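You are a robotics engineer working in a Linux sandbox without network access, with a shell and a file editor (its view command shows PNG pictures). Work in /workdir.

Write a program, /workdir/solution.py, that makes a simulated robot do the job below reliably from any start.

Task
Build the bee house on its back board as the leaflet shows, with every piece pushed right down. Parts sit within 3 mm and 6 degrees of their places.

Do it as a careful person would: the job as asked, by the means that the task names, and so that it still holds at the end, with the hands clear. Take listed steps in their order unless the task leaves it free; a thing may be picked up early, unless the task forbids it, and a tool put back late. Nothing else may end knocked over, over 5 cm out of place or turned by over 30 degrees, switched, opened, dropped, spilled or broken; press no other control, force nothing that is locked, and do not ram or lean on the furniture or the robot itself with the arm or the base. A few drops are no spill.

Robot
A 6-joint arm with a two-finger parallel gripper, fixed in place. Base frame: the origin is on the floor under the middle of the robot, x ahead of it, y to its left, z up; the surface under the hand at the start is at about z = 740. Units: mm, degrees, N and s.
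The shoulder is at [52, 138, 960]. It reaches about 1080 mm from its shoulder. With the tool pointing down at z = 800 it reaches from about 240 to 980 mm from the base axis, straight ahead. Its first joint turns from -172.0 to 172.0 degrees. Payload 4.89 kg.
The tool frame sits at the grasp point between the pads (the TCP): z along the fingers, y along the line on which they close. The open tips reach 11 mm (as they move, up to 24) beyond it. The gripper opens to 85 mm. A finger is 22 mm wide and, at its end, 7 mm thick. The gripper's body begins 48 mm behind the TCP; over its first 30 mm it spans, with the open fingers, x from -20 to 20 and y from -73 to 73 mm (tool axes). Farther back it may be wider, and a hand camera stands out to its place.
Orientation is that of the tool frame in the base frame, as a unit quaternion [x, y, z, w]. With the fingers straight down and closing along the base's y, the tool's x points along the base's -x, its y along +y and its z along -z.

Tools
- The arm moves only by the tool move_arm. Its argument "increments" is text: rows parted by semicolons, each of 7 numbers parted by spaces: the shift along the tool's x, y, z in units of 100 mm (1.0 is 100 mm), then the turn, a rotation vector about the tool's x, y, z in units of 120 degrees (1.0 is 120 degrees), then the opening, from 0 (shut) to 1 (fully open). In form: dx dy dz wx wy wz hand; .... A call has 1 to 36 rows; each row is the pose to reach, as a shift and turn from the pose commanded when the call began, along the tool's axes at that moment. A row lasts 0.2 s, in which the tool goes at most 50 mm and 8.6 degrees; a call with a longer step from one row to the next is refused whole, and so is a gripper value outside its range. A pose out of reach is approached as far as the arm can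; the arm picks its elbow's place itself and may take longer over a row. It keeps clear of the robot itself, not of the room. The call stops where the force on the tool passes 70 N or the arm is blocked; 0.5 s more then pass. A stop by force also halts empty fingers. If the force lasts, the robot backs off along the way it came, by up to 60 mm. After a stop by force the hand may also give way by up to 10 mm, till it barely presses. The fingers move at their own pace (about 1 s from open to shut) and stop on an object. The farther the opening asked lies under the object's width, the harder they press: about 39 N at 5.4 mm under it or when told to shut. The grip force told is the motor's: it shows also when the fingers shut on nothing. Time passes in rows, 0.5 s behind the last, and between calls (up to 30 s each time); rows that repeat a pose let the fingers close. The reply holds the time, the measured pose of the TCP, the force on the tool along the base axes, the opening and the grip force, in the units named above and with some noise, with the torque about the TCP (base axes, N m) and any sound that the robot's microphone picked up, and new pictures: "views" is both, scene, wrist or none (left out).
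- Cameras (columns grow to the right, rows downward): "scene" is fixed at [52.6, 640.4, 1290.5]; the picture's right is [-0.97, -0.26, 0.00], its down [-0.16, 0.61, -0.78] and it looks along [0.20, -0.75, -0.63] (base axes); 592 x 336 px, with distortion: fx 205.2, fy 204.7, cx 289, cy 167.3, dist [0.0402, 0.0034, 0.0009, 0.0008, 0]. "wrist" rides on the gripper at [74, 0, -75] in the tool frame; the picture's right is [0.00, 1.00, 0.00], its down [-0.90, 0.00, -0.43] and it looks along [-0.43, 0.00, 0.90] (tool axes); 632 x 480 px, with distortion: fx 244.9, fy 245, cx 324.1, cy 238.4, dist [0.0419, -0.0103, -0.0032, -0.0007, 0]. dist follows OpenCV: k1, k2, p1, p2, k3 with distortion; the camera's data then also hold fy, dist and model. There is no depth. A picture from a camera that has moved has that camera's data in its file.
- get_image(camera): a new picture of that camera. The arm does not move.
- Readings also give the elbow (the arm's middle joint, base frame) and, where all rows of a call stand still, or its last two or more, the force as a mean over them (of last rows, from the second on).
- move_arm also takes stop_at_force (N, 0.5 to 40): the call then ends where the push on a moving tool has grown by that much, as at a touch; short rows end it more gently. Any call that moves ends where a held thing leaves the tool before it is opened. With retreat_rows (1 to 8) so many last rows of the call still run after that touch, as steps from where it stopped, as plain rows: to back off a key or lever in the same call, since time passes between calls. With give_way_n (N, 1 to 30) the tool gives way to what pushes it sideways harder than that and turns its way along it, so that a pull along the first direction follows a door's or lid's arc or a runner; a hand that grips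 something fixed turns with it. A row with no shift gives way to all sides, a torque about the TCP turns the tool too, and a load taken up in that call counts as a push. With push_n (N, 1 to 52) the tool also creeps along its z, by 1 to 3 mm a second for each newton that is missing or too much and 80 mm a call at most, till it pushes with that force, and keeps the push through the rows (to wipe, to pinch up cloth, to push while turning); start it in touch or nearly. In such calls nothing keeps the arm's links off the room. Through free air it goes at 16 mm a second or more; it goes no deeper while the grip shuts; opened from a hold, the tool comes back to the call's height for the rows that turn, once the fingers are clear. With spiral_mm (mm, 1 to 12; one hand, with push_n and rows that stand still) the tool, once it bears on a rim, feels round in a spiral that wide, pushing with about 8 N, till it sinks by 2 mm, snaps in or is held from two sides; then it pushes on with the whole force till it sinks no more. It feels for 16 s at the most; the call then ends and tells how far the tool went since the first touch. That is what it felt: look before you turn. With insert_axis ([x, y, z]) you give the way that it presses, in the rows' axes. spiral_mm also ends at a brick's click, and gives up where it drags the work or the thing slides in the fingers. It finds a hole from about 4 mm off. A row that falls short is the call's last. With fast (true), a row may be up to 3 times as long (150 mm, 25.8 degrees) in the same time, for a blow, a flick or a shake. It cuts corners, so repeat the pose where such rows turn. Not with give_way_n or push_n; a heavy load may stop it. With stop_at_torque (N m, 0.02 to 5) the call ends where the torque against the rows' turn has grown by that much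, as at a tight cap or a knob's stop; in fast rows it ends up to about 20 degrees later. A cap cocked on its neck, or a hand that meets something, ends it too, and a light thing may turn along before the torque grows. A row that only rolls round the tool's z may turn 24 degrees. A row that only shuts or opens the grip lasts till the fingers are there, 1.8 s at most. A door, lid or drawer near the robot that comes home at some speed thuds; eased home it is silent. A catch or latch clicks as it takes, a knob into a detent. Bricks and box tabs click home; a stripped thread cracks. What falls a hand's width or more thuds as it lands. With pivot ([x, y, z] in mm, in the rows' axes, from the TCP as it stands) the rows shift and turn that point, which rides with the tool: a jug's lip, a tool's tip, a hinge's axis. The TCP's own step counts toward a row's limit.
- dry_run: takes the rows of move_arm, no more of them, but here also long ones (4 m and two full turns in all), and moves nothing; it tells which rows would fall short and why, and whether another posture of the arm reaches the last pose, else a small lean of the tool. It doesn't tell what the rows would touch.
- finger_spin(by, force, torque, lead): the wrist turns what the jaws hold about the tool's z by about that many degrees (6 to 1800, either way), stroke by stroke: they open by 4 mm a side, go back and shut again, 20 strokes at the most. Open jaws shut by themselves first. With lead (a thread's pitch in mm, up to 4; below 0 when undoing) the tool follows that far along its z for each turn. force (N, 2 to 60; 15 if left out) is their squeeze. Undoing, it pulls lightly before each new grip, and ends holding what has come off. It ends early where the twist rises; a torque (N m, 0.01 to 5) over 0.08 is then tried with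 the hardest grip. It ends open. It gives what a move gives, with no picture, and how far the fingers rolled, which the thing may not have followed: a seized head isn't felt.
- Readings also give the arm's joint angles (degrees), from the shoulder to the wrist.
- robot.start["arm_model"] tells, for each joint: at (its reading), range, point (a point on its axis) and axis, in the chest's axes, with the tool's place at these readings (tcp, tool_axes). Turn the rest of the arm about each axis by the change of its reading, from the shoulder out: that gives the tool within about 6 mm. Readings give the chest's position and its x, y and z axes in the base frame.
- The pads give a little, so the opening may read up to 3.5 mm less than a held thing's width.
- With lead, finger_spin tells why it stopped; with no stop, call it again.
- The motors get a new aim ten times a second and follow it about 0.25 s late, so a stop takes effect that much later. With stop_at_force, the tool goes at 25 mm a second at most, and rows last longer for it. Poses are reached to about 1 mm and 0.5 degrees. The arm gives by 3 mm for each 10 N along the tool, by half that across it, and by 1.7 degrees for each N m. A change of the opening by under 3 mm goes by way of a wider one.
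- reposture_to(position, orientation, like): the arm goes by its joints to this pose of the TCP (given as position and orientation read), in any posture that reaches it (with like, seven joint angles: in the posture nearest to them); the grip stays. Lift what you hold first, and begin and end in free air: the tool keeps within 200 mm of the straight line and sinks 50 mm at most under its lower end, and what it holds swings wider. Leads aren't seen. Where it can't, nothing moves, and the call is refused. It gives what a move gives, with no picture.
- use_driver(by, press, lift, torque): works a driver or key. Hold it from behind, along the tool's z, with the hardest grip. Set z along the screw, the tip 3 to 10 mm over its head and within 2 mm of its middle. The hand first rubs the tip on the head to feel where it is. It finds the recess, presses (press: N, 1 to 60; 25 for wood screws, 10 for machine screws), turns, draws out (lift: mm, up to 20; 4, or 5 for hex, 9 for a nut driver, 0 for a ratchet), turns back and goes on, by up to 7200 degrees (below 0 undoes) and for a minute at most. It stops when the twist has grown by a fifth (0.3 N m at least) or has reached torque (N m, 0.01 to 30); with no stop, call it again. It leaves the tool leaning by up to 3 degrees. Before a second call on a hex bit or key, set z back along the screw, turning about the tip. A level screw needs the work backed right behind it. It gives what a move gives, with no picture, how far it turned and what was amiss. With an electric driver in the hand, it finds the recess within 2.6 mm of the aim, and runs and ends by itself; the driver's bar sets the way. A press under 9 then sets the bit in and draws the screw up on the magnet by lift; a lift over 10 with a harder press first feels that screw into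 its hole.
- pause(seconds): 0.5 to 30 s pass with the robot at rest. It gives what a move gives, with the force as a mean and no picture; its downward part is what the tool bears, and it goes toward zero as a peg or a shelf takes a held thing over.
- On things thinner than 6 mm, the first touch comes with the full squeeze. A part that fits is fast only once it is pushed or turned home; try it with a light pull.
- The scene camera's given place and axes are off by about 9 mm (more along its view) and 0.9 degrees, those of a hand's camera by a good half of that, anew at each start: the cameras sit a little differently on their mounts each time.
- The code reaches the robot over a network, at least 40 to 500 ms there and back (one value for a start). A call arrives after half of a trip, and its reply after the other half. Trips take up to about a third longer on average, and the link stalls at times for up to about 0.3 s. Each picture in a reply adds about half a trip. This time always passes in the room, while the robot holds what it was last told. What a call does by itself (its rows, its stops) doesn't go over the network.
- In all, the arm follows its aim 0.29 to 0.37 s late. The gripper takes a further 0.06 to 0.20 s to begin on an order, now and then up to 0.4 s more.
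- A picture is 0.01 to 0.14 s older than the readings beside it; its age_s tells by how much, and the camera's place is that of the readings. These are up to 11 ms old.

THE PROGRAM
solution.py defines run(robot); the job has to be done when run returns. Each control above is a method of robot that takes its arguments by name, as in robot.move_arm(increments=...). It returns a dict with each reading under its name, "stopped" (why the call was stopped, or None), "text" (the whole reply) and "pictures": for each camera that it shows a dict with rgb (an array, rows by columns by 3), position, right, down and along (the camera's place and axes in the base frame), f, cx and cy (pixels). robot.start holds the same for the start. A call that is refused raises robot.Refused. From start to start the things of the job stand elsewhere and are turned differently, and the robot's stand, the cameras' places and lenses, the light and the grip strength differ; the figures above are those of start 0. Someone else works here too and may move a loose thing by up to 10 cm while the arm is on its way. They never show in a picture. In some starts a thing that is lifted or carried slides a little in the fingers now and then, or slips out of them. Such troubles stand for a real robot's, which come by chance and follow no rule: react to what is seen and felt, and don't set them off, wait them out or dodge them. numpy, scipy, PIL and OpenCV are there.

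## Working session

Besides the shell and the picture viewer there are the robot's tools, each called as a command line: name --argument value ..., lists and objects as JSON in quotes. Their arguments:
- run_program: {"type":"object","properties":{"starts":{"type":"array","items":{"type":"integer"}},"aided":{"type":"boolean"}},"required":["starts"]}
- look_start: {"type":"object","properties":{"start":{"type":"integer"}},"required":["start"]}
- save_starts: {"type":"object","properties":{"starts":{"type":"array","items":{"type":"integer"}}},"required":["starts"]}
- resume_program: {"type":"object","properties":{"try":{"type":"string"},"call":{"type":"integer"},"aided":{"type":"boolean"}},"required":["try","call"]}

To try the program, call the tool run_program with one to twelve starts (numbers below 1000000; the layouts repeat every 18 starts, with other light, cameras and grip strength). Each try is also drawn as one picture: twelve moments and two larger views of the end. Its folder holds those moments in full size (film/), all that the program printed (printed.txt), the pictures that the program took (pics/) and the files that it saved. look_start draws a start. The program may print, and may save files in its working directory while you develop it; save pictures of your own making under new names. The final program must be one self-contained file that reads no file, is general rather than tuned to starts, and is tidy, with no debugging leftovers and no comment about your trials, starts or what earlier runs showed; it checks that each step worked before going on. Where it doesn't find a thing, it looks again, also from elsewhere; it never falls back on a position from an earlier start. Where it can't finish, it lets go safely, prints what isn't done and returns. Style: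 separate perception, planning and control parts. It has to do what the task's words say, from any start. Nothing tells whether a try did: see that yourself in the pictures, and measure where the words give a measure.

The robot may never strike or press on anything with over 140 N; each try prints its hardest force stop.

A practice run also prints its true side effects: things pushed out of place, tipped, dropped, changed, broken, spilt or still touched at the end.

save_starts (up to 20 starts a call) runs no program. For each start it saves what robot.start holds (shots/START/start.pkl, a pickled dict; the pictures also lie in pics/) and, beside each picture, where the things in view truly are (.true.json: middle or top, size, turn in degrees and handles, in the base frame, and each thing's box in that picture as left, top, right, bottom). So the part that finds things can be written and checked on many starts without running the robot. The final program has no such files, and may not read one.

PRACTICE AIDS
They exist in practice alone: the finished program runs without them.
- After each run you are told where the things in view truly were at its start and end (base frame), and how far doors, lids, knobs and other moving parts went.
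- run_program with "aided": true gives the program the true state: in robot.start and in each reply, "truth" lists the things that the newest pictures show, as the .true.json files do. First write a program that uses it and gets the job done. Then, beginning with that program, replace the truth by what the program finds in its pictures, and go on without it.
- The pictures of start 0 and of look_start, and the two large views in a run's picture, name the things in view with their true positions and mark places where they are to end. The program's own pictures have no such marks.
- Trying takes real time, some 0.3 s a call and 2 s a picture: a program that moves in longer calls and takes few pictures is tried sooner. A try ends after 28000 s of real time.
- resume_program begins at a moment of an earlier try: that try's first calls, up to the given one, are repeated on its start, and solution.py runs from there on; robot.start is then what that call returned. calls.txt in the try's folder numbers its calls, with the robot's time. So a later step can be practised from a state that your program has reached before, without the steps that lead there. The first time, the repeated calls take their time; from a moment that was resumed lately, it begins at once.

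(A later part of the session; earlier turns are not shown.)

```bash
cd /workdir && cat src/00_head.py src/10_kit.py
```

```text
"""Builds the bee house on its back board, step by step as the leaflet shows.

Parts of the program:
  kit         the shapes of the pieces and their places in the house
  perception  wrist pictures, edge fitting, camera calibration, finding things
  planning    reach, clearance of the hand, grasps, free places on the table
  control     arm motions
  job         the leaflet's steps, each with its check and its recovery

Lengths are in mm, angles in degrees, forces in N. A pose is a 4 x 4 matrix.
"""
import collections
import functools
import itertools

import cv2
import numpy as np
from scipy import fft, ndimage
from scipy.spatial.transform import Rotation

UP = np.array([0.0, 0.0, 1.0])


# ======================================================================================
# Geometry
# ======================================================================================

def unit(v):
    return v / (np.linalg.norm(v, axis=-1, keepdims=True) + 1e-12)


def wrap(angle, period=360.0):
    return (angle + period / 2) % period - period / 2


def turn(axis, angle):
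    return cv2.Rodrigues(np.radians(np.asarray(axis, float) * angle))[0]


def pose(rotation=None, position=(0, 0, 0)):
    result = np.eye(4)
    if rotation is not None:
        result[:3, :3] = rotation
    result[:3, 3] = position
    return result


def flat_pose(x, y, z, yaw=0.0):
    return pose(turn(UP, yaw), (x, y, z))


def inverse(frame):
    return pose(frame[:3, :3].T, -frame[:3, :3].T @ frame[:3, 3])


def apply(frame, points):
    return np.asarray(points, float) @ frame[:3, :3].T + frame[:3, 3]


def shifted(frame, offset):
    return pose(frame[:3, :3], frame[:3, 3] + offset)


def about(pivot, rotation):
    """The motion that turns about a point."""
    return pose(rotation, pivot - rotation @ pivot)


def yaw_of(frame):
    return np.degrees(np.arctan2(frame[1, 0], frame[0, 0]))


def angle_between(a, b):
    return np.degrees(np.arccos(np.clip(np.dot(unit(a), unit(b)), -1, 1)))


def rotation_vector(rotation):
    return Rotation.from_matrix(rotation).as_rotvec(degrees=True)


def rectangle(length, width, x=0.0, y=0.0):
    return np.array([(-1, -1), (1, -1), (1, 1), (-1, 1)]) * (length / 2, width / 2) + (x, y)


def ring(radius, count, x=0.0, y=0.0):
    angles = np.arange(count) * 2 * np.pi / count
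    return np.c_[x + radius * np.cos(angles), y + radius * np.sin(angles)]


class Solid:
    """A convex body, as the planes that bound it, and a ball that holds it."""

    def __init__(self, normals, offsets, centre, radius):
        self.normals, self.offsets, self.centre, self.radius = normals, offsets, centre, radius

    @classmethod
    def prism(cls, outline, bottom, top):
        sides = np.roll(outline, -1, axis=0) - outline
        normals = unit(np.c_[sides[:, 1], -sides[:, 0]])
        middle = outline.mean(axis=0)
        radius = np.hypot(np.linalg.norm(outline - middle, axis=1).max(), (top - bottom) / 2)
        return cls(np.vstack([np.c_[normals, np.zeros(len(normals))], UP, -UP]),
                   np.r_[(normals * outline).sum(axis=1), top, -bottom],
                   np.r_[middle, (bottom + top) / 2], radius)

    def moved(self, frame):
        normals = self.normals @ frame[:3, :3].T
        return Solid(normals, self.offsets + normals @ frame[:3, 3], apply(frame, self.centre), self.radius)

    def distance(self, points):
        """A lower bound of each point's distance; negative inside."""
        return (points @ self.normals.T - self.offsets).max(axis=-1)

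    def hides(self, points, eye, margin):
        """Tells for each point whether the solid, grown by margin, lies between it and the eye."""
        outside = points @ self.normals.T - self.offsets - margin
        rate = (eye - points) @ self.normals.T
        with np.errstate(divide="ignore", invalid="ignore"):
            crossing = -outside / rate
        enters = np.where(rate < 0, crossing, 0).max(axis=1)
        leaves = np.where(rate > 0, crossing, 1).min(axis=1)
        return np.maximum(enters, 0) < np.minimum(leaves, 1)


# ======================================================================================
# The kit
# ======================================================================================

BACK_THICKNESS = 18.0
PEG_HEIGHT = 22.0
HOUSE_HEIGHT = 73.0
SOCKET = (0.0, 168.0)
HOLE_FLOOR = 6.0                    # the floor of the block's big holes, over its foot
SOCKET_FLOOR = 10.0
RACK_FLOOR = 4.0
PLAIN, HOLE, ROUGH = range(3)       # kinds of edges: any step, dark inside, dark and ragged inside
TUBE_HOLES = [(-28, 12.5), (0, 12.5), (28, 12.5), (-42, -12.5), (-14, -12.5), (14, -12.5), (42, -12.5)]


class Shape:
    """A kind of piece. Its origin is in the middle of its foot, and z is up when it stands."""

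    def __init__(self, name, length, width, height, symmetry):
        self.name, self.length, self.width, self.height = name, length, width, height
        self.radius = np.linalg.norm((length, width, height)) / 2
        self.symmetry = symmetry        # the turn about z that leaves it the same; 0 for any
        self.solids, self.holes = [], []
        self.rods, self.ball = [], None     # round surfaces, whose outline depends on the view
        self.points, self.tangents = np.zeros((0, 3)), np.zeros((0, 3))
        self.kinds, self.weights = np.zeros(0, int), np.zeros(0)

    def add_edge(self, points, tangents, weight, kind=PLAIN):
        self.points = np.vstack([self.points, points])
        self.tangents = np.vstack([self.tangents, np.broadcast_to(tangents, points.shape)])
        self.weights = np.r_[self.weights, np.full(len(points), weight)]
        self.kinds = np.r_[self.kinds, np.full(len(points), kind)]

    def add_line(self, start, end, weight, spacing=7.0):
        start, end = np.array(start, float), np.array(end, float)
        count = max(3, int(np.linalg.norm(end - start) / spacing))
        steps = np.arange(1, count + 1)[:, None] / (count + 1)
        self.add_edge(start + steps * (end - start), unit(end - start), weight)

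    def add_circle(self, x, y, z, radius, weight, kind=PLAIN):
        spokes = ring(1.0, int(np.clip(2 * radius, 8, 24)))
        flat = np.zeros(len(spokes))
        self.add_edge(np.c_[(x, y) + radius * spokes, flat + z], np.c_[-spokes[:, 1], spokes[:, 0], flat],
                      weight, kind)

    def add_prism(self, outline, top):
        self.solids.append(Solid.prism(outline, 0, top))
        for a, b in zip(outline, np.roll(outline, -1, axis=0)):
            self.add_line((*a, top), (*b, top), 1.0)
            self.add_line((*a, 0), (*b, 0), 0.4, spacing=12)
            self.add_line((*a, 0), (*a, top), 0.6, spacing=12)
        return self

    def add_cylinder(self, radius, bottom, top, x=0.0, y=0.0, weight=1.0, chamfer=0.0, undercut=0.0):
        self.solids.append(Solid.prism(ring(radius, 16, x, y), bottom, top))
        self.rods.append((x, y, radius, bottom, top, 0.7 * weight))
        self.add_circle(x, y, top, radius - chamfer, weight)
        self.add_circle(x, y, bottom + undercut, radius - 0.3 * (not undercut), 0.4 * weight)
        return self

    def add_holes(self, places, radius, through=True, top=None):
        for x, y in places:
            self.holes.append((x, y, radius))
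            self.add_circle(x, y, top or self.height, radius, 1.5, kind=HOLE)
            if through:
                self.add_circle(x, y, 0, radius, 1.5, kind=HOLE)
        return self

    def edges(self, eye):
        """Points on the edges seen from eye (own frame), with tangents, weights and kinds."""
        points, tangents, weights = [self.points], [self.tangents], [self.weights]
        for x, y, radius, bottom, top, weight in self.rods:
            away = eye[:2] - (x, y)
            if np.linalg.norm(away) > 3 * radius:
                spread = np.arccos(radius / np.linalg.norm(away))
                count = max(2, int((top - bottom) / 8))
                heights = np.linspace(bottom, top, count + 2)[1:-1]
                for angle in np.arctan2(away[1], away[0]) + np.array([-spread, spread]):
                    foot = (x + radius * np.cos(angle), y + radius * np.sin(angle))
                    points.append(np.c_[np.tile(foot, (count, 1)), heights])
                    tangents.append(np.tile(UP, (count, 1)))
                    weights.append(np.full(count, weight))
        kinds = np.r_[self.kinds, np.full(sum(map(len, points[1:])), PLAIN)]
        if self.ball:
            centre, radii = self.ball
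            away = (eye - centre) / radii
            far = np.linalg.norm(away)
            first = unit(np.cross(away, (0.3, 0.9, 0.1)))
            axes = np.array([first, np.cross(away / far, first)])
            spokes = ring(1.0, 40)
            points.append(centre + radii * (away / far ** 2 + np.sqrt(max(1 - far ** -2, 0)) * spokes @ axes))
            tangents.append(unit(radii * (np.c_[-spokes[:, 1], spokes[:, 0]] @ axes)))
            weights.append(np.ones(len(spokes)))
            kinds = np.r_[kinds, np.full(len(spokes), ROUGH)]
        return np.vstack(points), np.vstack(tangents), np.concatenate(weights), kinds


def make_board(name, length, hole_offset):
    board = Shape(name, length, 16, 55, 180).add_prism(rectangle(length - 0.2, 15.85), 54.9)
    return board.add_holes([(-hole_offset, 0), (hole_offset, 0)], 4.42, top=54.9)


def make_cone():
    cone = Shape("pine cone", 35, 35, 51, 0)
    cone.solids.append(Solid.prism(ring(10.5, 12), 0, 12))
    cone.rods.append((0, 0, 10.5, 0, 9, 1.0))
    cone.add_circle(0, 0, 0, 10.5, 1.0)
    cone.ball = (np.array([0, 0, 28.0]), np.array([17.5, 17.5, 23.0]))
    cone.solids += [Solid.prism(ring(radius, 12), 28 - half, 28 + half)
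                    for radius, half in ((16.5, 6), (13.5, 14), (8, 20))]
    return cone


def make_back_board():
    """Its origin is under the middle of the house's lower edge, and y points at the ridge."""
    back = Shape("back board", 156, 230, BACK_THICKNESS, 360)
    back.add_prism(np.array([(-78, 0), (78, 0), (78, 152), (0, 230), (-78, 152)], float), BACK_THICKNESS)
    back.add_holes([SOCKET], 13.3, through=False)
    pairs = [(55, 8), (70, 36), (70, 106), (50, 63.5), (44, 87), (30, 121), (71.07, 147.6), (32.88, 185.8)]
    for x, y in [(side * x, y) for x, y in pairs for side in (-1, 1)] + [(0, 218.7)]:
        back.add_cylinder(3.7, BACK_THICKNESS, BACK_THICKNESS + PEG_HEIGHT - 0.6, x, y, weight=0.5)
    return back


def make_leaflet():
    """Its origin is in the middle of its lower edge, and y points out of its back."""
    leaflet = Shape("leaflet", 420, 60, 297, 360)
    leaflet.solids.append(Solid.prism(rectangle(430, 60, 0, 30), 0, 300))
    leaflet.add_line((-210, 0, 0), (210, 0, 0), 1.0)
    for x in (-210, 210):
        leaflet.add_line((x, 0, 0), (x, 0, 200), 1.0, spacing=4)
    return leaflet


BACK = make_back_board()
BLOCK = (Shape("nesting block", 120, 58, 28, 360).add_prism(rectangle(120, 58), 28)
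         .add_holes(TUBE_HOLES, 10.05, through=False).add_holes([(-50, 16), (50, 16)], 4.5))
TUBE = (Shape("bamboo tube", 17.6, 17.6, 48.8, 0).add_cylinder(8.9, 0, 48.8, chamfer=0.1, undercut=1.6)
        .add_holes([(0, 0)], 5.15))
LOG = (Shape("drilled log", 43, 43, 50, 60).add_cylinder(21.7, 0, 50, chamfer=0.65)
       .add_holes([(0, 0)], 4.2).add_holes(ring(12.8, 6), 2.5, through=False))
CONE = make_cone()
FLOOR = make_board("floor board", 156, 55)
SHELF = make_board("shelf board", 122, 44)
SIDE = make_board("side board", 108, 35)
ROOF = make_board("roof board", 130, 27)
RIDGE = Shape("ridge post", 16, 16, 55, 90).add_prism(rectangle(16, 16), 55).add_holes([(0, 0)], 4.5)
RACK = (Shape("tube rack", 180, 84, 12, 360).add_prism(rectangle(180, 84), 12)
        .add_holes([(23 * k, -23 if k % 2 else 23) for k in range(-3, 4)], 10.5, through=False))
LEAFLET, LEAFLET_LEAN = make_leaflet(), 26.0
REVERSIBLE = (FLOOR, SHELF, SIDE, ROOF, RIDGE, TUBE)        # the same upside down
ROUND = (TUBE, LOG, CONE)
BUILT_IN = (BLOCK, CONE, RIDGE)     # later pieces shade or hem them in
PIECES = {BLOCK: 1, TUBE: 7, LOG: 2, CONE: 1, FLOOR: 1, SHELF: 1, SIDE: 2, ROOF: 2, RIDGE: 1}


class Body:
    """A thing of some shape at some pose in the base frame."""

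    def __init__(self, shape, frame):
        self.shape, self.frame = shape, frame
        self.evidence = 0.0     # how much of its edges the pictures of the last fit should show
        self.quality = 0.0      # the share of that which they did show

    @property
    def middle(self):
        return apply(self.frame, (0, 115 if self.shape is BACK else 0, self.shape.height / 2))

    def solids(self):
        return [solid.moved(self.frame) for solid in self.shape.solids]

    def hull(self):
        """Points that show how far it reaches."""
        points = self.shape.points
        if self.shape.ball:
            centre, radii = self.shape.ball
            points = np.vstack([points, centre + radii * unit(np.mgrid[-2:3, -2:3, -2:3].reshape(3, -1).T)])
        return apply(self.frame, points)


def solids_of(bodies, but=None):
    return [solid for body in bodies if body is not but for solid in body.solids()]


def twins(shape):
    """The motions that leave a piece the same."""
    turns = [pose(turn(UP, yaw)) for yaw in range(0, 360, shape.symmetry or 15)]
    flip = about(shape.height / 2 * UP, turn((1, 0, 0), 180))
    return turns + [each @ flip for each in turns if shape in REVERSIBLE]


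def grounded(shape, rotations):
    """Poses with these rotations that put a piece's middle over the origin and its lowest point on it."""
    bodies = [Body(shape, pose(rotation)) for rotation in rotations]
    return [shifted(body.frame, (*-body.middle[:2], -body.hull()[:, 2].min())) for body in bodies]


def resting_poses(shape):
    """The ways in which a piece can rest on a table, standing first."""
    tips = [((0, 1, 0), angle) for angle in ((0, 76, 102) if shape is CONE else (0, 90))]
    if shape.length > shape.width:
        tips += [((1, 0, 0), 90)]
    if shape is BLOCK:
        tips += [((1, 0, 0), -90), ((0, 1, 0), -90)]
    if shape in (BLOCK, LOG):
        tips += [((1, 0, 0), 180)]
    return grounded(shape, [turn(*tip) for tip in tips])


def leaning_poses(shape):
    """A spread of the ways in which a piece can lean on other things."""
    reversible = shape in REVERSIBLE
    if shape.length > shape.width:
        pitches, axis = range(0 if reversible else -24, 37 if reversible else 25, 6), (1, 0, 0)
        rolls = range(0, 180 if reversible else 360, 15)
    else:
        pitches, axis = range(0, 91 if reversible else 181, 15), UP
        rolls = range(0, shape.symmetry or 1, 30)
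    return grounded(shape, [turn((0, 1, 0), pitch) @ turn(axis, roll) for pitch in pitches for roll in rolls])


def turns_needed(shape, frame):
    """How many quarter turns in the hand it takes to stand a piece up."""
    x, y, z = frame[2, :3]
    if z > 0.8 or (z < -0.8 and shape in REVERSIBLE):
        return 0
    return 1 if z > -0.8 and (abs(x) > abs(y) or shape.length == shape.width) else 2


# A step puts a piece at a place on its carrier. It meets its pegs or hole at the height entry over
# that place, and passes close neighbours on its way down by keeping aside (in the carrier's axes).
Step = collections.namedtuple("Step", "name shape carrier place entry aside")


def leaflet_steps():
    def on_pegs(name, shape, u, v, yaw=0.0, aside=(0, 0)):
        return Step(name, shape, BACK, flat_pose(u, v, BACK_THICKNESS, yaw), PEG_HEIGHT, (*aside, 0))

    def in_hole(name, shape, carrier, u, v, floor):
        return Step(name, shape, carrier, flat_pose(u, v, floor), carrier.height - floor, (0, 0, 0))

    sides = (("left", -1), ("right", 1))
    return [on_pegs("nesting block", BLOCK, 0, 47.5),
            *(in_hole(f"bamboo tube {count}", TUBE, BLOCK, u, v, HOLE_FLOOR)
              for count, (u, v) in enumerate(sorted(TUBE_HOLES), 1)),
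            *(on_pegs(f"{name} log", LOG, 30 * side, 121) for name, side in sides),
            in_hole("pine cone", CONE, BACK, *SOCKET, SOCKET_FLOOR),
            on_pegs("shelf", SHELF, 0, 87),
            on_pegs("floor", FLOOR, 0, 8),
            *(on_pegs(f"{name} side", SIDE, 70 * side, 71, 90, (2 * side, 1.5)) for name, side in sides),
            on_pegs("ridge post", RIDGE, 0, 218.7, 45),
            *(on_pegs(f"{name} roof", ROOF, 51.97 * side, 166.7, -45 * side, (2.5 * side, -1.5))
              for name, side in sides)]


STEPS = leaflet_steps()


# The hand, in the tool frame.

FULL_GAP = 85.0


def finger_tip(gap):
    """How far the finger tips reach beyond the tool's origin at this opening."""
    return 24.3 - 13.3 * (gap / FULL_GAP) ** 2.4


def hand_boxes(gap):
    """Opposite corners of finger pads, finger backs, links, knuckles, palm, camera and wrist."""
    tip, half = finger_tip(gap), gap / 2
    finger = ((11, half, half + 7.5, tip - 38, tip), (8, half + 6, half + 11, tip - 8, tip - 3),
              (8, half + 6, half + 14, tip - 38, tip - 8),
              (14, half + 3, half + 22, tip - 52, tip - 32), (18, 0, half + 31, -50, tip - 46),
              (18, 0, 62 + 0.26 * half, -85, -45))
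    boxes = [((-x, side * inner, near), (x, side * outer, far))
             for side in (-1, 1) for x, inner, outer, near, far in finger]
    boxes += [((-38, -45, -170), (38, 45, -60)), ((40, -45, -120), (105, 45, -58)),
              ((-50, -50, -300), (50, 50, -170))]
    return np.sort(np.array(boxes, float), axis=1)


def hand_solids(gap):
    """The parts of the hand that the camera can see."""
    return [Solid.prism(rectangle(*(high - low)[:2], *(high + low)[:2] / 2), low[2], high[2])
            for low, high in hand_boxes(gap)[:-2]]


@functools.lru_cache(maxsize=None)
def hand_points(gap):
    """Points all over the hand's surface, closest together near the finger tips."""
    points = []
    for low, high in hand_boxes(gap):
        counts = np.ceil((high - low) / (4.0 if high[2] > -5 else 12.0 if high[2] > -100 else 25.0)).astype(int) + 1
        grid = np.stack(np.meshgrid(*map(np.linspace, low, high, counts)), axis=-1).reshape(-1, 3)
        points.append(grid[(np.isclose(grid, low) | np.isclose(grid, high)).any(axis=1)])
    return np.vstack(points)
```

```bash
cd /workdir && cat src/20_vision.py
```

```text
# ======================================================================================
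# Perception: pictures and edge fitting
# ======================================================================================

class Mount:
    """What has to be added to the wrist camera's given pose to get its true one."""

    def __init__(self):
        self.correction = np.eye(4)


class View:
    """One wrist picture with the poses of camera and tool."""

    def __init__(self, reply, tool, mount):
        picture = reply["pictures"]["wrist"]
        self.rgb = np.asarray(picture["rgb"])[:, :, :3]
        self.smooth = cv2.GaussianBlur(self.rgb.astype(np.float32), (0, 0), 0.6)
        axes = Rotation.from_matrix(np.c_[picture["right"], picture["down"], picture["along"]]).as_matrix()
        self.given = pose(axes, picture["position"])
        self.focus = np.array([picture["f"], picture.get("fy", picture["f"])])
        self.centre = np.array([picture["cx"], picture["cy"]])
        self.distortion = np.asarray(picture.get("dist", np.zeros(5)), float)
        self.tool, self.gap, self.mount = tool, reply["finger_gap"], mount
        self.hand = [solid.moved(tool) for solid in hand_solids(self.gap)]

    @property
    def camera(self):
        return self.given @ self.mount.correction

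    @property
    def eye(self):
        return self.camera[:3, 3]

    def pixels(self, local):
        """Pixels of points given in the camera's frame; far outside for what it cannot see."""
        depth = np.maximum(local[..., 2], 1e-3)
        x, y = local[..., 0] / depth, local[..., 1] / depth
        square = x * x + y * y
        k1, k2, p1, p2, k3 = self.distortion
        gain = 1 + square * (k1 + square * (k2 + square * k3))
        bent = np.stack([x * gain + 2 * p1 * x * y + p2 * (square + 2 * x * x),
                         y * gain + 2 * p2 * x * y + p1 * (square + 2 * y * y)], axis=-1)
        return np.where((square < 2.8)[..., None], bent * self.focus + self.centre, -1e4)

    def project(self, points):
        return self.pixels(apply(inverse(self.camera), points))

    def inside(self, pixels, border=6):
        rows, columns = self.rgb.shape[:2]
        return ((pixels >= border) & (pixels < (columns - border, rows - border))).all(axis=-1)

    def sees(self, points, solids=(), hand_margin=1.5):
        """Tells which points are in the picture and not behind the hand or one of the solids."""
        seen = self.inside(self.project(points))
        if not seen.any():
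            return seen
        eye, middle = self.eye, points.mean(axis=0)
        spread = np.linalg.norm(points - middle, axis=1).max()
        for group, margin in ((self.hand, hand_margin), (solids, -0.5)):
            for solid in group:
                along = np.clip(np.dot(solid.centre - middle, eye - middle) / np.sum((eye - middle) ** 2), 0, 1)
                if np.linalg.norm(middle + along * (eye - middle) - solid.centre) < solid.radius + spread + 3:
                    seen &= ~solid.hides(points, eye, margin)
        return seen

    def sample(self, image, pixels, method=cv2.INTER_LINEAR):
        pixels = np.asarray(pixels, np.float32)
        grid = pixels.reshape(-1, pixels.shape[-2], 2)
        values = cv2.remap(image, grid[..., 0], grid[..., 1], method, borderMode=cv2.BORDER_REPLICATE)
        return values.reshape(pixels.shape[:-1] + image.shape[2:])

    def edge_strength(self, pixels, normals, blur):
        """How clearly (0 to 1) the picture shows an edge at these pixels, across these normals."""
        right, down = (self.sample(slope, pixels) for slope in slopes_of(self, blur))
        across = np.linalg.norm(right * normals[..., :1] + down * normals[..., 1:], axis=-1)
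        along = np.linalg.norm(right * normals[..., 1:] - down * normals[..., :1], axis=-1)
        across = np.maximum(across - along, 0)
        return across / (across + 0.08)

    def find_edges(self, pixels, normals, kinds, reach):
        """Offsets along the normals to the nearest clear edge, and that edge's contrast."""
        steps = np.arange(-reach - 1.5, reach + 1.51, 0.5)
        line = pixels[:, None] + steps[None, :, None] * normals[:, None]
        aside = np.c_[-normals[:, 1], normals[:, 0]][:, None]
        profile = sum(self.sample(self.smooth, line + k * aside, cv2.INTER_CUBIC) for k in (-0.8, 0, 0.8)) / 3
        rough = kinds == ROUGH
        if rough.any():
            wide = sum(self.sample(self.smooth, line[rough] + k * aside[rough]) for k in range(-3, 4)) / 7
            blue = np.minimum.accumulate(wide[:, ::-1, 2:], axis=1)[:, ::-1]
            profile[rough] = np.maximum(blue, 0.45 * blue[:, -1:])
        change = profile[:, 2:] - profile[:, :-2]
        slope = np.linalg.norm(change, axis=2)
        before, here, after = slope[:, :-2], slope[:, 1:-1], slope[:, 2:]
        contrast = here / (profile[:, 2:-2].mean(axis=2) + 25)
        is_peak = (here >= after) & (here > before) & ((kinds[:, None] == PLAIN) | (change[:, 1:-1].sum(axis=2) > 0))
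        steps = steps[2:-2]
        merit = is_peak * contrast / (contrast + 0.12) * np.exp(-0.5 * (steps / (0.7 * reach)) ** 2)
        best = (np.arange(len(pixels)), merit.argmax(axis=1))
        bend = np.minimum(before[best] - 2 * here[best] + after[best], -1e-6)
        offsets = steps[best[1]] + np.clip(0.25 * (before[best] - after[best]) / bend, -0.5, 0.5)
        return offsets, np.where(merit[best] > 0, contrast[best], 0)


@functools.lru_cache(maxsize=8)
def slopes_of(view, blur):
    image = cv2.GaussianBlur(np.log(view.smooth + 25), (0, 0), blur)
    return [cv2.Sobel(image, cv2.CV_32F, *way, scale=blur / 8) for way in ((1, 0), (0, 1))]


def image_normals(view, points, tangents):
    """Pixels of edge points and the edges' normals there; those of a hole point out of it."""
    pixels = view.project(points)
    ahead = unit(view.project(points + 0.1 * tangents) - pixels)
    return pixels, np.stack([-ahead[..., 1], ahead[..., 0]], axis=-1)


def visible_edges(view, body, solids):
    """The edge points of a body that a view should show, in the base frame."""
    points, tangents, weights, kinds = body.shape.edges(apply(inverse(body.frame), view.eye))
    tangents = np.where(((kinds == HOLE) & (points[:, 2] == 0))[:, None], -tangents, tangents)
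    points, tangents = apply(body.frame, points), tangents @ body.frame[:3, :3].T
    sight = unit(points - view.eye)
    keep = view.sees(points, solids) & (np.abs((sight * tangents).sum(axis=1)) < 0.96)
    keep &= (kinds != HOLE) | (np.abs(sight @ body.frame[:3, 2]) > 0.3)
    return points[keep], tangents[keep], weights[keep], kinds[keep]


class Edges:
    """Where a view shows a body's edges, against where its pose says that they are."""

    LEAST_CONTRAST = 0.035

    def __init__(self, view, body, solids, reach, pivot=0.0):
        points, tangents, self.weights, kinds = visible_edges(view, body, solids)
        self.count = len(points)
        if not self.count:
            return
        pixels, normals = image_normals(view, points, tangents)
        self.offsets, contrast = view.find_edges(pixels, normals, kinds, reach)
        self.trust = self.weights * (contrast > self.LEAST_CONTRAST) * contrast / (contrast + 0.08)
        camera = view.camera
        local = apply(inverse(camera), points)
        slack = 0.9 + (kinds == ROUGH) * 0.8 * view.focus[0] / local[:, 2]
        self.found = (contrast > self.LEAST_CONTRAST) & (np.abs(self.offsets) < slack)
        scaled = normals * view.focus
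        pull = np.c_[scaled, -(scaled * local[:, :2]).sum(axis=1) / local[:, 2]] / local[:, 2:]
        push = pull @ camera[:3, :3].T
        # Pixels of offset for each mm and degree by which the body (about the pivot) or the camera moves.
        self.by_body = np.c_[push, np.radians(np.cross(points - pivot, push))]
        self.by_camera = -np.c_[pull, np.radians(np.cross(local, pull))]


def move_by(frame, pivot, change):
    """The pose after a shift (change[:3]) and a turn (change[3:]) about the pivot."""
    return shifted(about(pivot, turn(change[3:], 1)) @ frame, change[:3])


ON_TABLE = np.diag([30.0, 30, 0, 0, 0, 30])
ANY_POSE = 10 * np.eye(6)


def fit(views, bodies, others=(), freedom=ON_TABLE, reaches=(5, 3, 2, 2), calibrate=False):
    """Moves the bodies, all as one, till their edges match the views, and rates the match.

    The columns of freedom are the motions that they may make, each as large as is likely.
    With calibrate, the camera's mount and the height of the table are fitted as well.
    Returns the share of their edges that the views show.
    """
    fixed = solids_of(other for other in others if other not in bodies)
    size = freedom.shape[1]
    shared_freedom = np.array([8.0, 8, 8, 1, 1, 1, 8]) * calibrate
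    moved = np.zeros(size + 7)
    for reach in reaches:
        solids, pivot, rows = fixed + solids_of(bodies), bodies[0].middle, []
        for body in bodies:
            seen = [edges for edges in (Edges(view, body, solids, reach, pivot) for view in views) if edges.count]
            rows += [np.c_[edges.offsets, edges.trust, edges.by_body @ freedom,
                           np.c_[edges.by_camera, edges.by_body[:, 2]] * shared_freedom] for edges in seen]
            body.evidence = sum(edges.weights.sum() for edges in seen)
            body.quality = sum(edges.weights @ edges.found for edges in seen) / max(body.evidence, 12)
        if not rows:
            break
        rows = np.vstack(rows)
        offsets, trust, slopes = rows[:, 0], rows[:, 1], rows[:, 2:]
        step = np.zeros(len(moved))
        for scale in (reach / 2, reach / 3, reach / 4, reach / 5):
            weighted = slopes.T * 2 * trust / (1 + ((offsets - slopes @ step) / scale) ** 2)
            step = np.linalg.solve(np.eye(len(moved)) + weighted @ slopes, weighted @ offsets - moved)
        moved += step
        common = step[size:] * shared_freedom
        for body in bodies:
            body.frame = move_by(body.frame, pivot, freedom @ step[:size] + (0, 0, common[6], 0, 0, 0))
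        if calibrate:
            mount = views[0].mount
            mount.correction = mount.correction @ pose(turn(common[3:6], 1), common[:3])
    return sum(body.quality * body.evidence for body in bodies) / max(sum(body.evidence for body in bodies), 12)


def best_poses(views, shape, frames, others=(), blur=1.5):
    """Rates many poses of a shape at once, by the edges that the views show there."""
    frames = np.asarray(frames)
    solids = solids_of(others)
    sums, counts = np.zeros(len(frames)), np.zeros(len(frames))
    _, groups = np.unique(np.round(frames[:, :3, :3].reshape(-1, 9), 3), axis=0, return_inverse=True)
    for group in range(groups.max() + 1):
        members = np.flatnonzero(groups.ravel() == group)
        body = Body(shape, pose(frames[members[0], :3, :3], frames[members, :3, 3].mean(axis=0)))
        shifts = frames[members, :3, 3] - body.frame[:3, 3]
        for view in views:
            points, tangents, weights, _ = visible_edges(view, body, solids + body.solids()[:4])
            if len(points):
                _, normals = image_normals(view, points, tangents)
                sums[members] += view.edge_strength(view.project(points + shifts[:, None]), normals, blur) @ weights
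                counts[members] += weights.sum()
    return sums / np.maximum(counts, 12)


def calibrate_on_fingers(views):
    """A first estimate of the camera's place, from where the open fingers are in its pictures."""
    view = views[0]
    still = np.median([each.smooth.mean(axis=2) for each in views], axis=0).astype(np.float32)
    pads = Shape("finger pads", 0, 0, 0, 0)
    inner, outer = view.gap / 2, view.gap / 2 + 7.3
    for side in (-1, 1):
        corners = [(11, outer, -4), (11, outer, 7.3), (11, inner, 7.3), (7, inner, 10.5),
                   (-7, inner, 10.5), (-11, inner, 6), (-11, inner, -26)]
        for index in (0, 1, 3, 5):
            start, end = (np.array(corner) * (1, side, 1) for corner in corners[index:index + 2][::side])
            pads.add_line(start, end, 1.0, spacing=1.2 if index == 1 else 3)
    to_camera = inverse(view.given) @ view.tool
    points, tangents = apply(to_camera, pads.points), pads.tangents @ to_camera[:3, :3].T
    best = np.zeros(3)
    for span, step, blur in ((np.array([16, 16, 32]), 2.0, 2.0), (np.full(3, 3), 0.5, 1.0)):
        shifts = best + np.stack(np.meshgrid(*(np.arange(-s, s + 0.01, step) for s in span)), -1).reshape(-1, 3)
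        pixels = view.pixels(points - shifts[:, None])
        ahead = unit(view.pixels(points + 0.1 * tangents - shifts[:, None]) - pixels)
        across = blur * np.stack([-ahead[..., 1], ahead[..., 0]], axis=-1)
        image = np.log(cv2.GaussianBlur(still, (0, 0), blur) + 25)
        rise = view.sample(image, pixels + across) - view.sample(image, pixels - across)
        best = shifts[rise.mean(axis=1).argmax()]
    view.mount.correction = pose(None, best)
```

```bash
cd /workdir && cat src/30_find.py src/35_scene.py
```

```text
# ======================================================================================
# Perception: finding things
# ======================================================================================

GOOD_MATCH, SURE_MATCH = 0.62, 0.8


class Patch:
    """A part of the table as a grid, onto which views are mapped at a chosen height."""

    TILE = 6

    def __init__(self, low, high, step=1.25):
        self.low, self.step = np.array(low[:2], float), step
        self.tiles = self.cells(np.ceil((np.array(high[:2]) - self.low) / (step * self.TILE)), self.TILE)
        self.grid = self.cells(np.array(self.tiles.shape[1::-1]) * self.TILE, 1)

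    @classmethod
    def around(cls, middle, span, step=1.25):
        return cls(middle[:2] - span, middle[:2] + span, step)

    def coarser(self, step):
        return Patch(self.low, self.grid[-1, -1], step)

    def holds(self, point):
        return np.all((self.low < point[:2]) & (point[:2] < self.grid[-1, -1]))

    def cells(self, counts, size):
        axes = [low + self.step * (size * np.arange(count) + (size - 1) / 2) for low, count in zip(self.low, counts)]
        return np.stack(np.meshgrid(*axes), axis=-1)

    def maps(self, views, height):
        """For each view: the window that it covers, its colours there, and how well it sees each cell."""
        points = np.dstack([self.tiles, np.full(self.tiles.shape[:2], height)])
        for view in views:
            away = np.linalg.norm(points - view.eye, axis=2)
            steep = (view.eye[2] - height) / away
            seen = steep > 0.45
            if seen.any():
                seen[seen] = view.sees(points[seen], hand_margin=4)
            seen = ndimage.binary_erosion(seen, border_value=1)
            if seen.any():
                tiles = ndimage.find_objects(seen.astype(int))[0]
                window = tuple(slice(s.start * self.TILE, s.stop * self.TILE) for s in tiles)
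                worth, pixels = (cv2.resize(values.astype(np.float32), None, fx=self.TILE, fy=self.TILE)
                                 for values in ((seen * steep * (300 / away) ** 2)[tiles], view.project(points[tiles])))
                yield window, view.sample(view.smooth, pixels), worth

    def blend(self, views, height, rate):
        """The mean over the views of what rate makes of their colours, with its channels first."""
        sums = np.zeros_like(rate(np.zeros(self.grid.shape[:2] + (3,), np.float32)))
        weights = np.zeros(self.grid.shape[:2], np.float32)
        for window, colours, worth in self.maps(views, height):
            sums[(..., *window)] += worth * rate(colours)
            weights[window] += worth
        return sums / np.maximum(weights, 0.25)

    def peaks(self, image, least, apart):
        """Places of the image's peaks, the highest first."""
        is_peak = (image == ndimage.maximum_filter(image, int(apart / self.step) | 1)) & (image > least)
        return self.grid[is_peak][np.argsort(-image[is_peak])]

    def read(self, image, places):
        cells = (np.asarray(places)[..., :2] - self.low) / self.step
        return ndimage.map_coordinates(image, [cells[..., 1], cells[..., 0]], order=1)


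def spot_map(patch, views, height, radius, rim, gaps=0):
    """Rates each cell (0 to 1) as the middle of a dark spot with a lighter rim at this height."""
    def rate(colours):
        light = np.log(np.maximum(np.maximum(colours[..., 0], colours[..., 1]), colours[..., 2]) + 25)
        middle = cv2.GaussianBlur(light, (0, 0), 0.35 * radius / patch.step)
        around = [np.roll(light, np.round(offset).astype(int), (0, 1)) for offset in ring(rim / patch.step, 12)]
        around = np.sort(around, axis=0)[gaps] if gaps else np.min(around, axis=0)
        depth = np.maximum(around - middle, 0)
        return depth / (depth + 0.2)
    return patch.blend(views, height, rate)


def views_of(views, body, count=5):
    """The views that show most of a body, from nearest."""
    points = body.hull()[::3] + UP
    worth = np.array([view.sees(points).mean() / np.sum((view.eye - body.middle) ** 2) for view in views])
    return [views[index] for index in np.argsort(-worth)[:count] if worth[index] > 0]


def separation(body, others):
    """Roughly the least distance from a body to the others, leaving pegs aside; negative where it cuts into one."""
    def outside_sockets(points, owner):
        sockets = np.reshape([hole for hole in owner.shape.holes if hole[2] > 9], (-1, 1, 3))
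        away = np.linalg.norm(apply(inverse(owner.frame), points)[:, :2] - sockets[..., :2], axis=2)
        return points[(away > sockets[..., 2] + 1).all(axis=0)]

    def reach(first, second):
        points = first.hull()
        if first.shape is BACK:
            points = points[BACK.points[:, 2] <= BACK_THICKNESS]
        points = np.vstack([points, outside_sockets(0.35 * points + 0.65 * first.middle, first)])
        points = outside_sockets(points, second)
        return min(solid.distance(points).min(initial=np.inf) for solid in second.solids())

    near = [other for other in others if other is not body
            and np.linalg.norm(other.middle - body.middle) < body.shape.radius + other.shape.radius + 25]
    return min((min(reach(body, other), reach(other, body)) for other in near), default=np.inf)


def overlap(body, others):
    return separation(body, others) < -4.5


def dark_spots(shape):
    """The marks by which a standing piece is found: their places, and what spot_map needs."""
    if shape is CONE:
        return np.zeros((1, 2)), (28, 15, 24, 4)
    holes = np.array(shape.holes)[:7]
    if shape in (BACK, BLOCK, RACK):
        return holes[:, :2], (shape.height, holes[0, 2], holes[0, 2] + 3.3)
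    return holes[:, :2], (49.5 if shape in (TUBE, LOG) else 55, 4.5, 7)


def standing_guesses(patch, spots, shape, table):
    """Poses at which a piece might stand, the likeliest first."""
    marks, _ = dark_spots(shape)
    lifts = (0, RACK_FLOOR) if shape is TUBE else (0,)
    yaws = np.arange(0, shape.symmetry or 1, 3.0 if shape in (BACK, RIDGE, LOG) else 1.0)
    turns = np.array([turn(UP, yaw) for yaw in yaws])
    offsets = np.einsum("nij,kj->nki", turns[:, :2, :2], marks)
    guesses = []
    for peak in patch.peaks(spots, 0.12, 9)[:120]:
        origins = peak - offsets[:, 0]
        depths = patch.read(spots, origins[:, None] + offsets)
        merit = np.sort(depths, axis=1)[:, :max(1, len(marks) // 2)].mean(axis=1)
        if len(marks) == 1:
            chosen = range(len(yaws))
        else:
            chosen = np.flatnonzero((merit == ndimage.maximum_filter1d(merit, 9)) & (merit > 0.08))
        if len(chosen):
            guesses += [(merit.max(), [pose(turns[k], (*origins[k], table + lift)) for k in chosen]) for lift in lifts]
    guesses.sort(key=lambda guess: -guess[0])
    return [frames for _, frames in guesses]


def find_standing(views, patch, table, wanted, known=(), least=GOOD_MATCH):
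    """Finds up to wanted[shape] standing pieces of each shape that are not among the known."""
    found, maps = [], {}
    for shape in sorted(wanted, key=lambda shape: -shape.length):
        key = dark_spots(shape)[1]
        if key not in maps:
            maps[key] = spot_map(patch, views, table + key[0], *key[1:])
        others = list(known) + found
        matches, misses = [], 0
        for frames in standing_guesses(patch, maps[key], shape, table):
            sure = [body for body in matches if body.quality > least + 0.13]
            if misses >= (2 if len(sure) >= wanted[shape] else 14):
                break
            frames = [frame for frame in frames if shape is BACK or not overlap(Body(shape, frame), others + sure)]
            near = views_of(views, Body(shape, frames[0]), 3) if frames else []
            if len(near) < 2:
                continue
            body = Body(shape, frames[best_poses(near, shape, frames, others, blur=2.0).argmax()])
            fit(views_of(views, body), [body], others, reaches=(8, 6, 4, 3) if shape is CONE else (4, 3, 2))
            misses += body.quality < least + 0.13
            if body.quality > least:
                matches.append(body)
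        found += best_apart(matches, others, wanted[shape])
    return found


def best_apart(bodies, others, count):
    """The best matches that cut neither into each other nor into the others."""
    chosen = []
    for body in sorted(bodies, key=lambda body: (0.45 - body.quality) * np.sqrt(body.evidence)):
        if len(chosen) < count and not overlap(body, list(others) + chosen):
            chosen.append(body)
    return chosen


def tints(colours):
    """What is left of colours without their brightness."""
    return np.diff(np.log(colours + 8), axis=-1)


def tint_of(views, body, others):
    """The tint that the views show where a body is; None if it is hidden in them."""
    points, solids = 0.6 * body.hull() + 0.4 * body.middle, solids_of(others, body)
    seen = [colour for view in views
            for colour in view.sample(view.smooth, view.project(points))[view.sees(points, solids)]]
    return np.median(tints(np.array(seen)), axis=0) if seen else None


class Outlines:
    """What views show over a patch, level by level and outside the known bodies, for matching things from above."""

    WAYS = 12

    def __init__(self, patch, views, table, known=(), tint=None):
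        self.patch, self.views, self.table, self.solids, self.tint = patch, views, table, solids_of(known), tint
        self.rise, self.layers = 2.5 * patch.step, {}

    def make_layer(self, level):
        """For each cell of a level: how clearly it has an edge that runs in each of the ways, and then the tint."""
        def slopes(colours):
            light = cv2.GaussianBlur(np.log(colours + 25), (0, 0), 0.6)
            right, down = (cv2.Sobel(light, cv2.CV_32F, *way, scale=1 / 8) for way in ((1, 0), (0, 1)))
            return np.moveaxis(down - np.complex64(1j) * right, 2, 0)

        def likeness(colours):
            return np.exp(-np.sum((tints(colours) - self.tint) ** 2, axis=2) / 0.15 ** 2)

        patch, height = self.patch, self.table + level * self.rise
        doubled = (patch.blend(self.views, height, slopes) ** 2).sum(axis=0)
        edges = doubled / (np.abs(doubled) + 0.04 ** 2)
        edges -= 0.7 * ndimage.gaussian_filter(edges, 3)
        layer = [(edges * np.exp(-2j * np.pi * way / self.WAYS)).real for way in range(self.WAYS)]
        layer.append(0 * layer[0] if self.tint is None else patch.blend(self.views, height, likeness))
        layer = np.array([(60 * channel).astype(np.int8) for channel in layer])
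        points = np.dstack([patch.grid, np.full(patch.grid.shape[:2], height)])
        for solid in self.solids:
            near = np.abs(points - solid.centre).max(axis=2) < solid.radius
            near[near] = solid.distance(points[near]) < 1.5
            layer[:, near] = 0
        return layer

    @staticmethod
    def template(bodies):
        """Points on the edges that bodies show from above, then some inside; and the ways that those edges run."""
        eye, parts = np.array([3.0, 2.0, 5000.0]), []
        for body in bodies:
            points, tangents, weights, _ = body.shape.edges(apply(inverse(body.frame), eye))
            parts.append(np.c_[apply(body.frame, points), tangents @ body.frame[:3, :3].T, weights])
        edges = np.vstack(parts)
        edges = edges[(np.abs(edges[:, 5]) < 0.8) & (edges[:, 2] > edges[:, 2].min() + 3)]
        for solid in solids_of(bodies):
            edges = edges[~solid.hides(edges[:, :3], eye, -0.5)]
        shares, count = np.cumsum(edges[:, 6]), 50 if len(bodies) == 1 and bodies[0].shape in PIECES else 200
        edges = edges[np.searchsorted(shares, np.linspace(0, shares[-1], count, endpoint=False))]
        points = np.vstack([edges[:, :3], edges[::2, :3] * (0.6, 0.6, 1)])
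        return points, np.degrees(np.arctan2(edges[:, 4], edges[:, 3]))

    def guesses(self, bodies, highest=0):
        """Motions that may bring bodies, modelled on the origin, to where the views show them.

        They turn about the vertical and lift by up to highest. Each comes after its score, the best first.
        """
        step, (rows, columns) = self.patch.step, self.patch.grid.shape[:2]
        points, ways = self.template(bodies)
        own, lifts = np.round(points[:, 2] / self.rise).astype(int), np.arange(1 + round(highest / self.rise))
        levels = np.unique(own[:, None] + lifts)
        self.layers.update({level: self.make_layer(level) for level in levels if level not in self.layers})
        places = (points[:, 0] + 1j * points[:, 1]) / step
        margin, size = int(np.abs(places).max() + 2) * columns, len(lifts) * rows * columns
        stack = np.stack([self.layers[level] for level in levels], axis=1).reshape(self.WAYS + 1, -1)
        stack = np.pad(stack, ((0, 0), (margin, margin)))
        best, best_yaw = np.zeros(size, np.int16), np.zeros(size, np.float32)
        for yaw in np.arange(0, 360, min(100 / np.abs(places).max(), 8)):
            cells = np.round(places * np.exp(1j * np.radians(yaw)))
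            starts = margin + (np.searchsorted(levels, own) * rows + cells.imag) * columns + cells.real
            channels = np.round((ways + yaw) * self.WAYS / 180).astype(int) % self.WAYS
            score = np.zeros(size, np.int16)
            for start, channel in itertools.zip_longest(starts.astype(int), channels, fillvalue=self.WAYS):
                score += stack[channel, start:start + size]
            best_yaw[score > best] = yaw
            np.maximum(best, score, out=best)
        volume = best.reshape(len(lifts), rows, columns)
        peaks = np.flatnonzero((volume == ndimage.maximum_filter(volume, (3, 5, 5))) & (volume > 0))
        peaks = peaks[np.argsort(-best[peaks])[:20]]
        return [(best[peak], flat_pose(*self.patch.grid[row, column], self.table + lift * self.rise, best_yaw[peak]))
                for peak, lift, row, column in zip(peaks, *np.unravel_index(peaks, volume.shape))]


def find_fallen(views, patch, table, shape, tint, known, leaning):
    """Matches for a piece that lies on the table, or else for one that leans or rests on other things."""
    outlines = Outlines(patch.coarser(max(2.0, leaning * shape.length / 40)), views, table, known, tint)
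    guesses = [(score, motion @ rest) for rest in (leaning_poses(shape) if leaning else resting_poses(shape)[1:])
               for score, motion in outlines.guesses([Body(shape, rest)], leaning * HOUSE_HEIGHT)]
    bodies = (Body(shape, frame) for _, frame in sorted(guesses, key=lambda guess: -guess[0]))
    bodies = (body for body in bodies if -6.5 < separation(body, known) <= (25 if leaning else np.inf))
    matches = []
    for body in itertools.islice(bodies, 120 if leaning else 20):
        near = views_of(views, body, 6)
        if len(near) < 2:
            continue
        if shape in (LOG, CONE):
            frames = [about(body.middle, turn(UP, yaw)) @ body.frame @ pose(turn(UP, spin))
                      for yaw in (0, 180) for spin in range(0, shape.symmetry or 1, 10)]
            body.frame = frames[best_poses(near, shape, frames, known).argmax()]
        fit(near, [body], known, ANY_POSE if leaning else ON_TABLE, reaches=(6, 4, 3, 2, 2))
        seen = tint_of(near, body, known)
        if seen is not None and body.evidence > 50 and body.hull()[:, 2].min() > table - 4:
            body.quality -= 0 if tint is None else 0.8 * max(np.linalg.norm(seen - tint) - 0.08, 0)
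            matches.append(body)
    return [body for body in matches if body.quality > GOOD_MATCH]


def find_leaflet(views, back, table):
    """The leaflet, which leans somewhere behind the back board, or None."""
    lean = pose(turn((0, 1, 0), LEAFLET_LEAN) @ turn(UP, -90))
    leaflet = Body(LEAFLET, flat_pose(*(back.middle[:2] + (250, -100)), table) @ lean)
    near = views_of(views, leaflet, 6)
    for spans, steps, blur in (((180, 300, 4), (4, 8, 2), 3.0), ((6, 12, 2), (1.5, 2, 0.5), 1.5)):
        xs, ys, yaws = (np.arange(-span, span + 0.01, step) for span, step in zip(spans, steps))
        frames = np.repeat([leaflet.frame], len(xs) * len(ys), axis=0)
        frames[:, :2, 3] += list(itertools.product(xs, ys))
        frames = np.concatenate([np.dstack([pose(turn(UP, yaw)) @ frames[..., :3], frames[..., 3:]]) for yaw in yaws])
        scores = best_poses(near, LEAFLET, frames, blur=blur)
        leaflet.frame = frames[scores.argmax()]
    return leaflet if scores.max() > 0.1 else None


# ======================================================================================
# Perception: what is where
# ======================================================================================

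NOMINAL_TABLE = 740.0
WORKPLACE = ((280, -720), (1120, 880))
HOUSE_MATCH = 0.45

# How a fitted piece differs from its place: sideways and upward, and in its turns about z and away from z.
Error = collections.namedtuple("Error", "aside high spin tilt")


class Scene:
    """All that is known about the things on the table."""

    def __init__(self):
        self.table = NOMINAL_TABLE
        self.back = None
        self.fitted = {}        # by step name, the pieces that are in the house
        self.loose = []
        self.fixtures = []      # the rack and the leaflet
        self.tints = {}         # by shape
        self.trodden = []       # places where things have stood, and where there is table therefore

    @property
    def house(self):
        return [self.back, *self.fitted.values()]

    @property
    def bodies(self):
        return self.house + self.loose + self.fixtures if self.back else []

    @property
    def ceiling(self):
        """A height at which the hand and its load pass over everything but the leaflet."""
        return max([self.table + HOUSE_HEIGHT] + [body.hull()[:, 2].max() for body in self.loose]) + 20

    def carrier(self, step):
        return next(body for body in self.house if body.shape is step.carrier)

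    def place(self, step):
        return self.carrier(step).frame @ step.place

    def error(self, step, piece=None):
        piece = piece or self.fitted[step.name]
        seen = Body(step.shape, inverse(self.place(step)) @ piece.frame)
        off, tilt = seen.middle - step.shape.height / 2 * UP, angle_between(seen.frame[:3, 2], UP)
        spin = wrap(yaw_of(seen.frame), step.shape.symmetry) if step.shape.symmetry else 0.0
        return Error(np.hypot(*off[:2]), off[2], abs(spin), abs(wrap(tilt, 180)) if step.shape in REVERSIBLE else tilt)

    def in_the_way(self, body, step):
        """Tells whether a loose piece rests on the house, leans over it, or stands where the step's piece goes."""
        points = apply(inverse(self.back.frame), body.hull()) * (1, 1, 0) + UP
        return BACK.solids[0].distance(points).min() < 0 or separation(body, [Body(step.shape, self.place(step))]) < 3

    def missing(self, held=None):
        """How many pieces of each shape are not accounted for."""
        counts = collections.Counter(PIECES)
        counts.subtract(body.shape for body in self.bodies + [held] if body)
        return +counts

    def find_back_board(self, views):
        found = find_standing(views, Patch(*WORKPLACE), self.table, {BACK: 1}, least=0.2)
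        self.back = found[0] if found else None
        return self.back

    def calibrate(self, views):
        """Fits the camera's mount and the table's height to views of the back board from all round."""
        for reach in (10, 6, 4):
            fit(views, [self.back], reaches=(reach, reach, 4, 3, 2, 2), calibrate=True)
        self.table = self.back.frame[2, 3]
        return self.back.quality > 0.72

    def find_all(self, views):
        found = find_standing(views, Patch(*WORKPLACE), self.table, {**PIECES, RACK: 1}, [self.back])
        self.loose = [body for body in found if body.shape is not RACK]
        self.fixtures = [body for body in found if body.shape is RACK]
        self.fixtures += filter(None, [find_leaflet(views, self.back, self.table)])
        self.trodden = [body.middle[:2] for body in found + [self.back]]
        self.tints = {body.shape: tint_of(views_of(views, body), body, found) for body in self.loose}

    def shows(self, views, body, also=(), freedom=ON_TABLE, least=GOOD_MATCH, evidence=0):
        """Tells whether the views show a body about where it is known to be; if so, refines its pose."""
        trial = Body(body.shape, body.frame)
        fit(views, [trial], [other for other in self.bodies + list(also) if other is not body], freedom)
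        body.evidence, body.quality = trial.evidence, trial.quality
        if trial.quality > least and trial.evidence > evidence:
            body.frame = trial.frame
        return trial.quality > least

    def gone(self, views, body):
        """Tells whether the views should show a body clearly, and don't."""
        solids = solids_of(self.bodies)
        edges = [each for each in (Edges(view, body, solids, 4) for view in views) if each.count]
        total = sum(each.weights.sum() for each in edges)
        near = sum(each.weights @ ((each.trust > 0) & (np.abs(each.offsets) < 2)) for each in edges)
        return total > 0.3 * body.shape.weights.sum() and near < 0.5 * total

    def match_house(self, views, motion, around, reaches=(5, 3, 2, 2)):
        """A copy of the house, moved and then fitted to the views, and how well it matches them."""
        trial = [Body(body.shape, motion @ body.frame) for body in self.house]
        return trial, fit(views, trial, around, reaches=reaches)

    def move_house(self, trial):
        for body, found in zip(self.house, trial):
            body.frame = found.frame

    def follow_house(self, views, also=()):
        """Refines the pose of the house, and tells whether the views show it; None if it is not in them."""
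        trial, quality = self.match_house(views, np.eye(4), self.loose + self.fixtures + list(also))
        if sum(body.evidence for body in trial) < 60:
            return None
        if quality > HOUSE_MATCH:
            self.move_house(trial)
        return bool(quality > HOUSE_MATCH)

    def find_house(self, views, patch, also=()):
        """Finds the house after it was moved, and tells whether it did."""
        around = [body for body in self.loose if not self.gone(views, body)] + list(also)
        home = flat_pose(0, -115, 0) @ inverse(self.back.frame)
        model = [Body(body.shape, home @ body.frame) for body in self.house]
        matches = [self.match_house(views, motion @ home, around, (6, 4, 3, 2))
                   for _, motion in Outlines(patch, views, self.table).guesses(model)[:5]]
        trial, quality = max(matches, key=lambda match: match[1], default=(None, 0))
        if quality > HOUSE_MATCH:
            self.move_house(trial)
        return bool(quality > HOUSE_MATCH)

    def looks_right(self, views, step):
        """Tells whether the views show a fitted piece in its place."""
        if not (self.follow_house(views) and self.shows(views, self.fitted[step.name], least=0.45)):
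            return False
        error = self.error(step)
        return error.aside < 3 and error.spin < 4

    def find_fitted(self, views, step):
        """Finds a piece at its place, however high or turned it sits there, and tells whether it did."""
        piece = self.fitted[step.name]
        others = [body for body in self.bodies if body is not piece]
        spins = range(0, piece.shape.symmetry, 6) if piece.shape in (LOG, RIDGE) else (0,)
        frames = [self.place(step) @ flat_pose(0, 0, lift, spin)
                  for lift in np.arange(0, step.entry + 2, 2) for spin in spins]
        piece.frame = frames[best_poses(views, piece.shape, frames, others).argmax()]
        return self.shows(views, piece, freedom=np.diag([3.0, 3, 3, 0.5, 0.5, 5]), least=0.45)

    def update(self, views, patch, held=None):
        """Checks the things that the views show, and looks in the patch for those that are missing."""
        also = [held] if held else []
        if self.follow_house(views, also) is False:
            self.find_house(views, Patch.around(self.back.middle, 300, 2.0), also)
        for group in (self.loose, self.fixtures):
            for body in [body for body in group if body.shape is not LEAFLET and patch.holds(body.middle)]:
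                if not self.shows(views_of(views, body), body, also) and body.evidence > 40:
                    group.remove(body)
        wanted = self.missing(held)
        wanted[RACK] = 1 - sum(body.shape is RACK for body in self.fixtures)
        for body in find_standing(views, patch, self.table, +wanted, self.bodies):
            (self.fixtures if body.shape is RACK else self.loose).append(body)

    def find_strays(self, views, patch, held=None, thorough=True):
        """Looks in the patch for missing pieces that lie on the table and, if thorough, on or against other things."""
        for shape, count in self.missing(held).items():
            matches = []
            for leaning in (False, True)[:1 + thorough]:
                if sum(body.quality > SURE_MATCH for body in best_apart(matches, self.bodies, count)) < count:
                    matches += find_fallen(views, patch, self.table, shape, self.tints.get(shape), self.bodies, leaning)
            self.loose += best_apart(matches, self.bodies, count)
        self.adopt()

    def adopt(self):
        """Counts loose pieces that have fallen into a free place of theirs as fitted."""
        for piece, step in itertools.product(list(self.loose), STEPS):
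            if (piece in self.loose and piece.shape is step.shape and step.name not in self.fitted
                    and any(body.shape is step.carrier for body in self.house)):
                error = self.error(step, piece)
                if error.aside < 3 and error.spin < 4 and error.tilt < 5 and error.high < 0.45 * step.entry:
                    self.loose.remove(piece)
                    self.fitted[step.name] = piece


def measure_hold(view, shape, hold):
    """The pose of a held piece in the tool's frame, refined from the expected one, or None if it is not seen so."""
    spin = np.array([1, 1.5, 1]) * {CONE: 0, TUBE: 1 - np.abs(hold[:3, 2])}.get(shape, 1)
    piece = Body(shape, view.tool @ hold)
    quality = fit([view], [piece], freedom=np.kron(np.eye(2), view.tool[:3, :3]) @ np.diag([3, 1, 3, *spin]))
    return inverse(view.tool) @ piece.frame if quality > 0.4 else None
```

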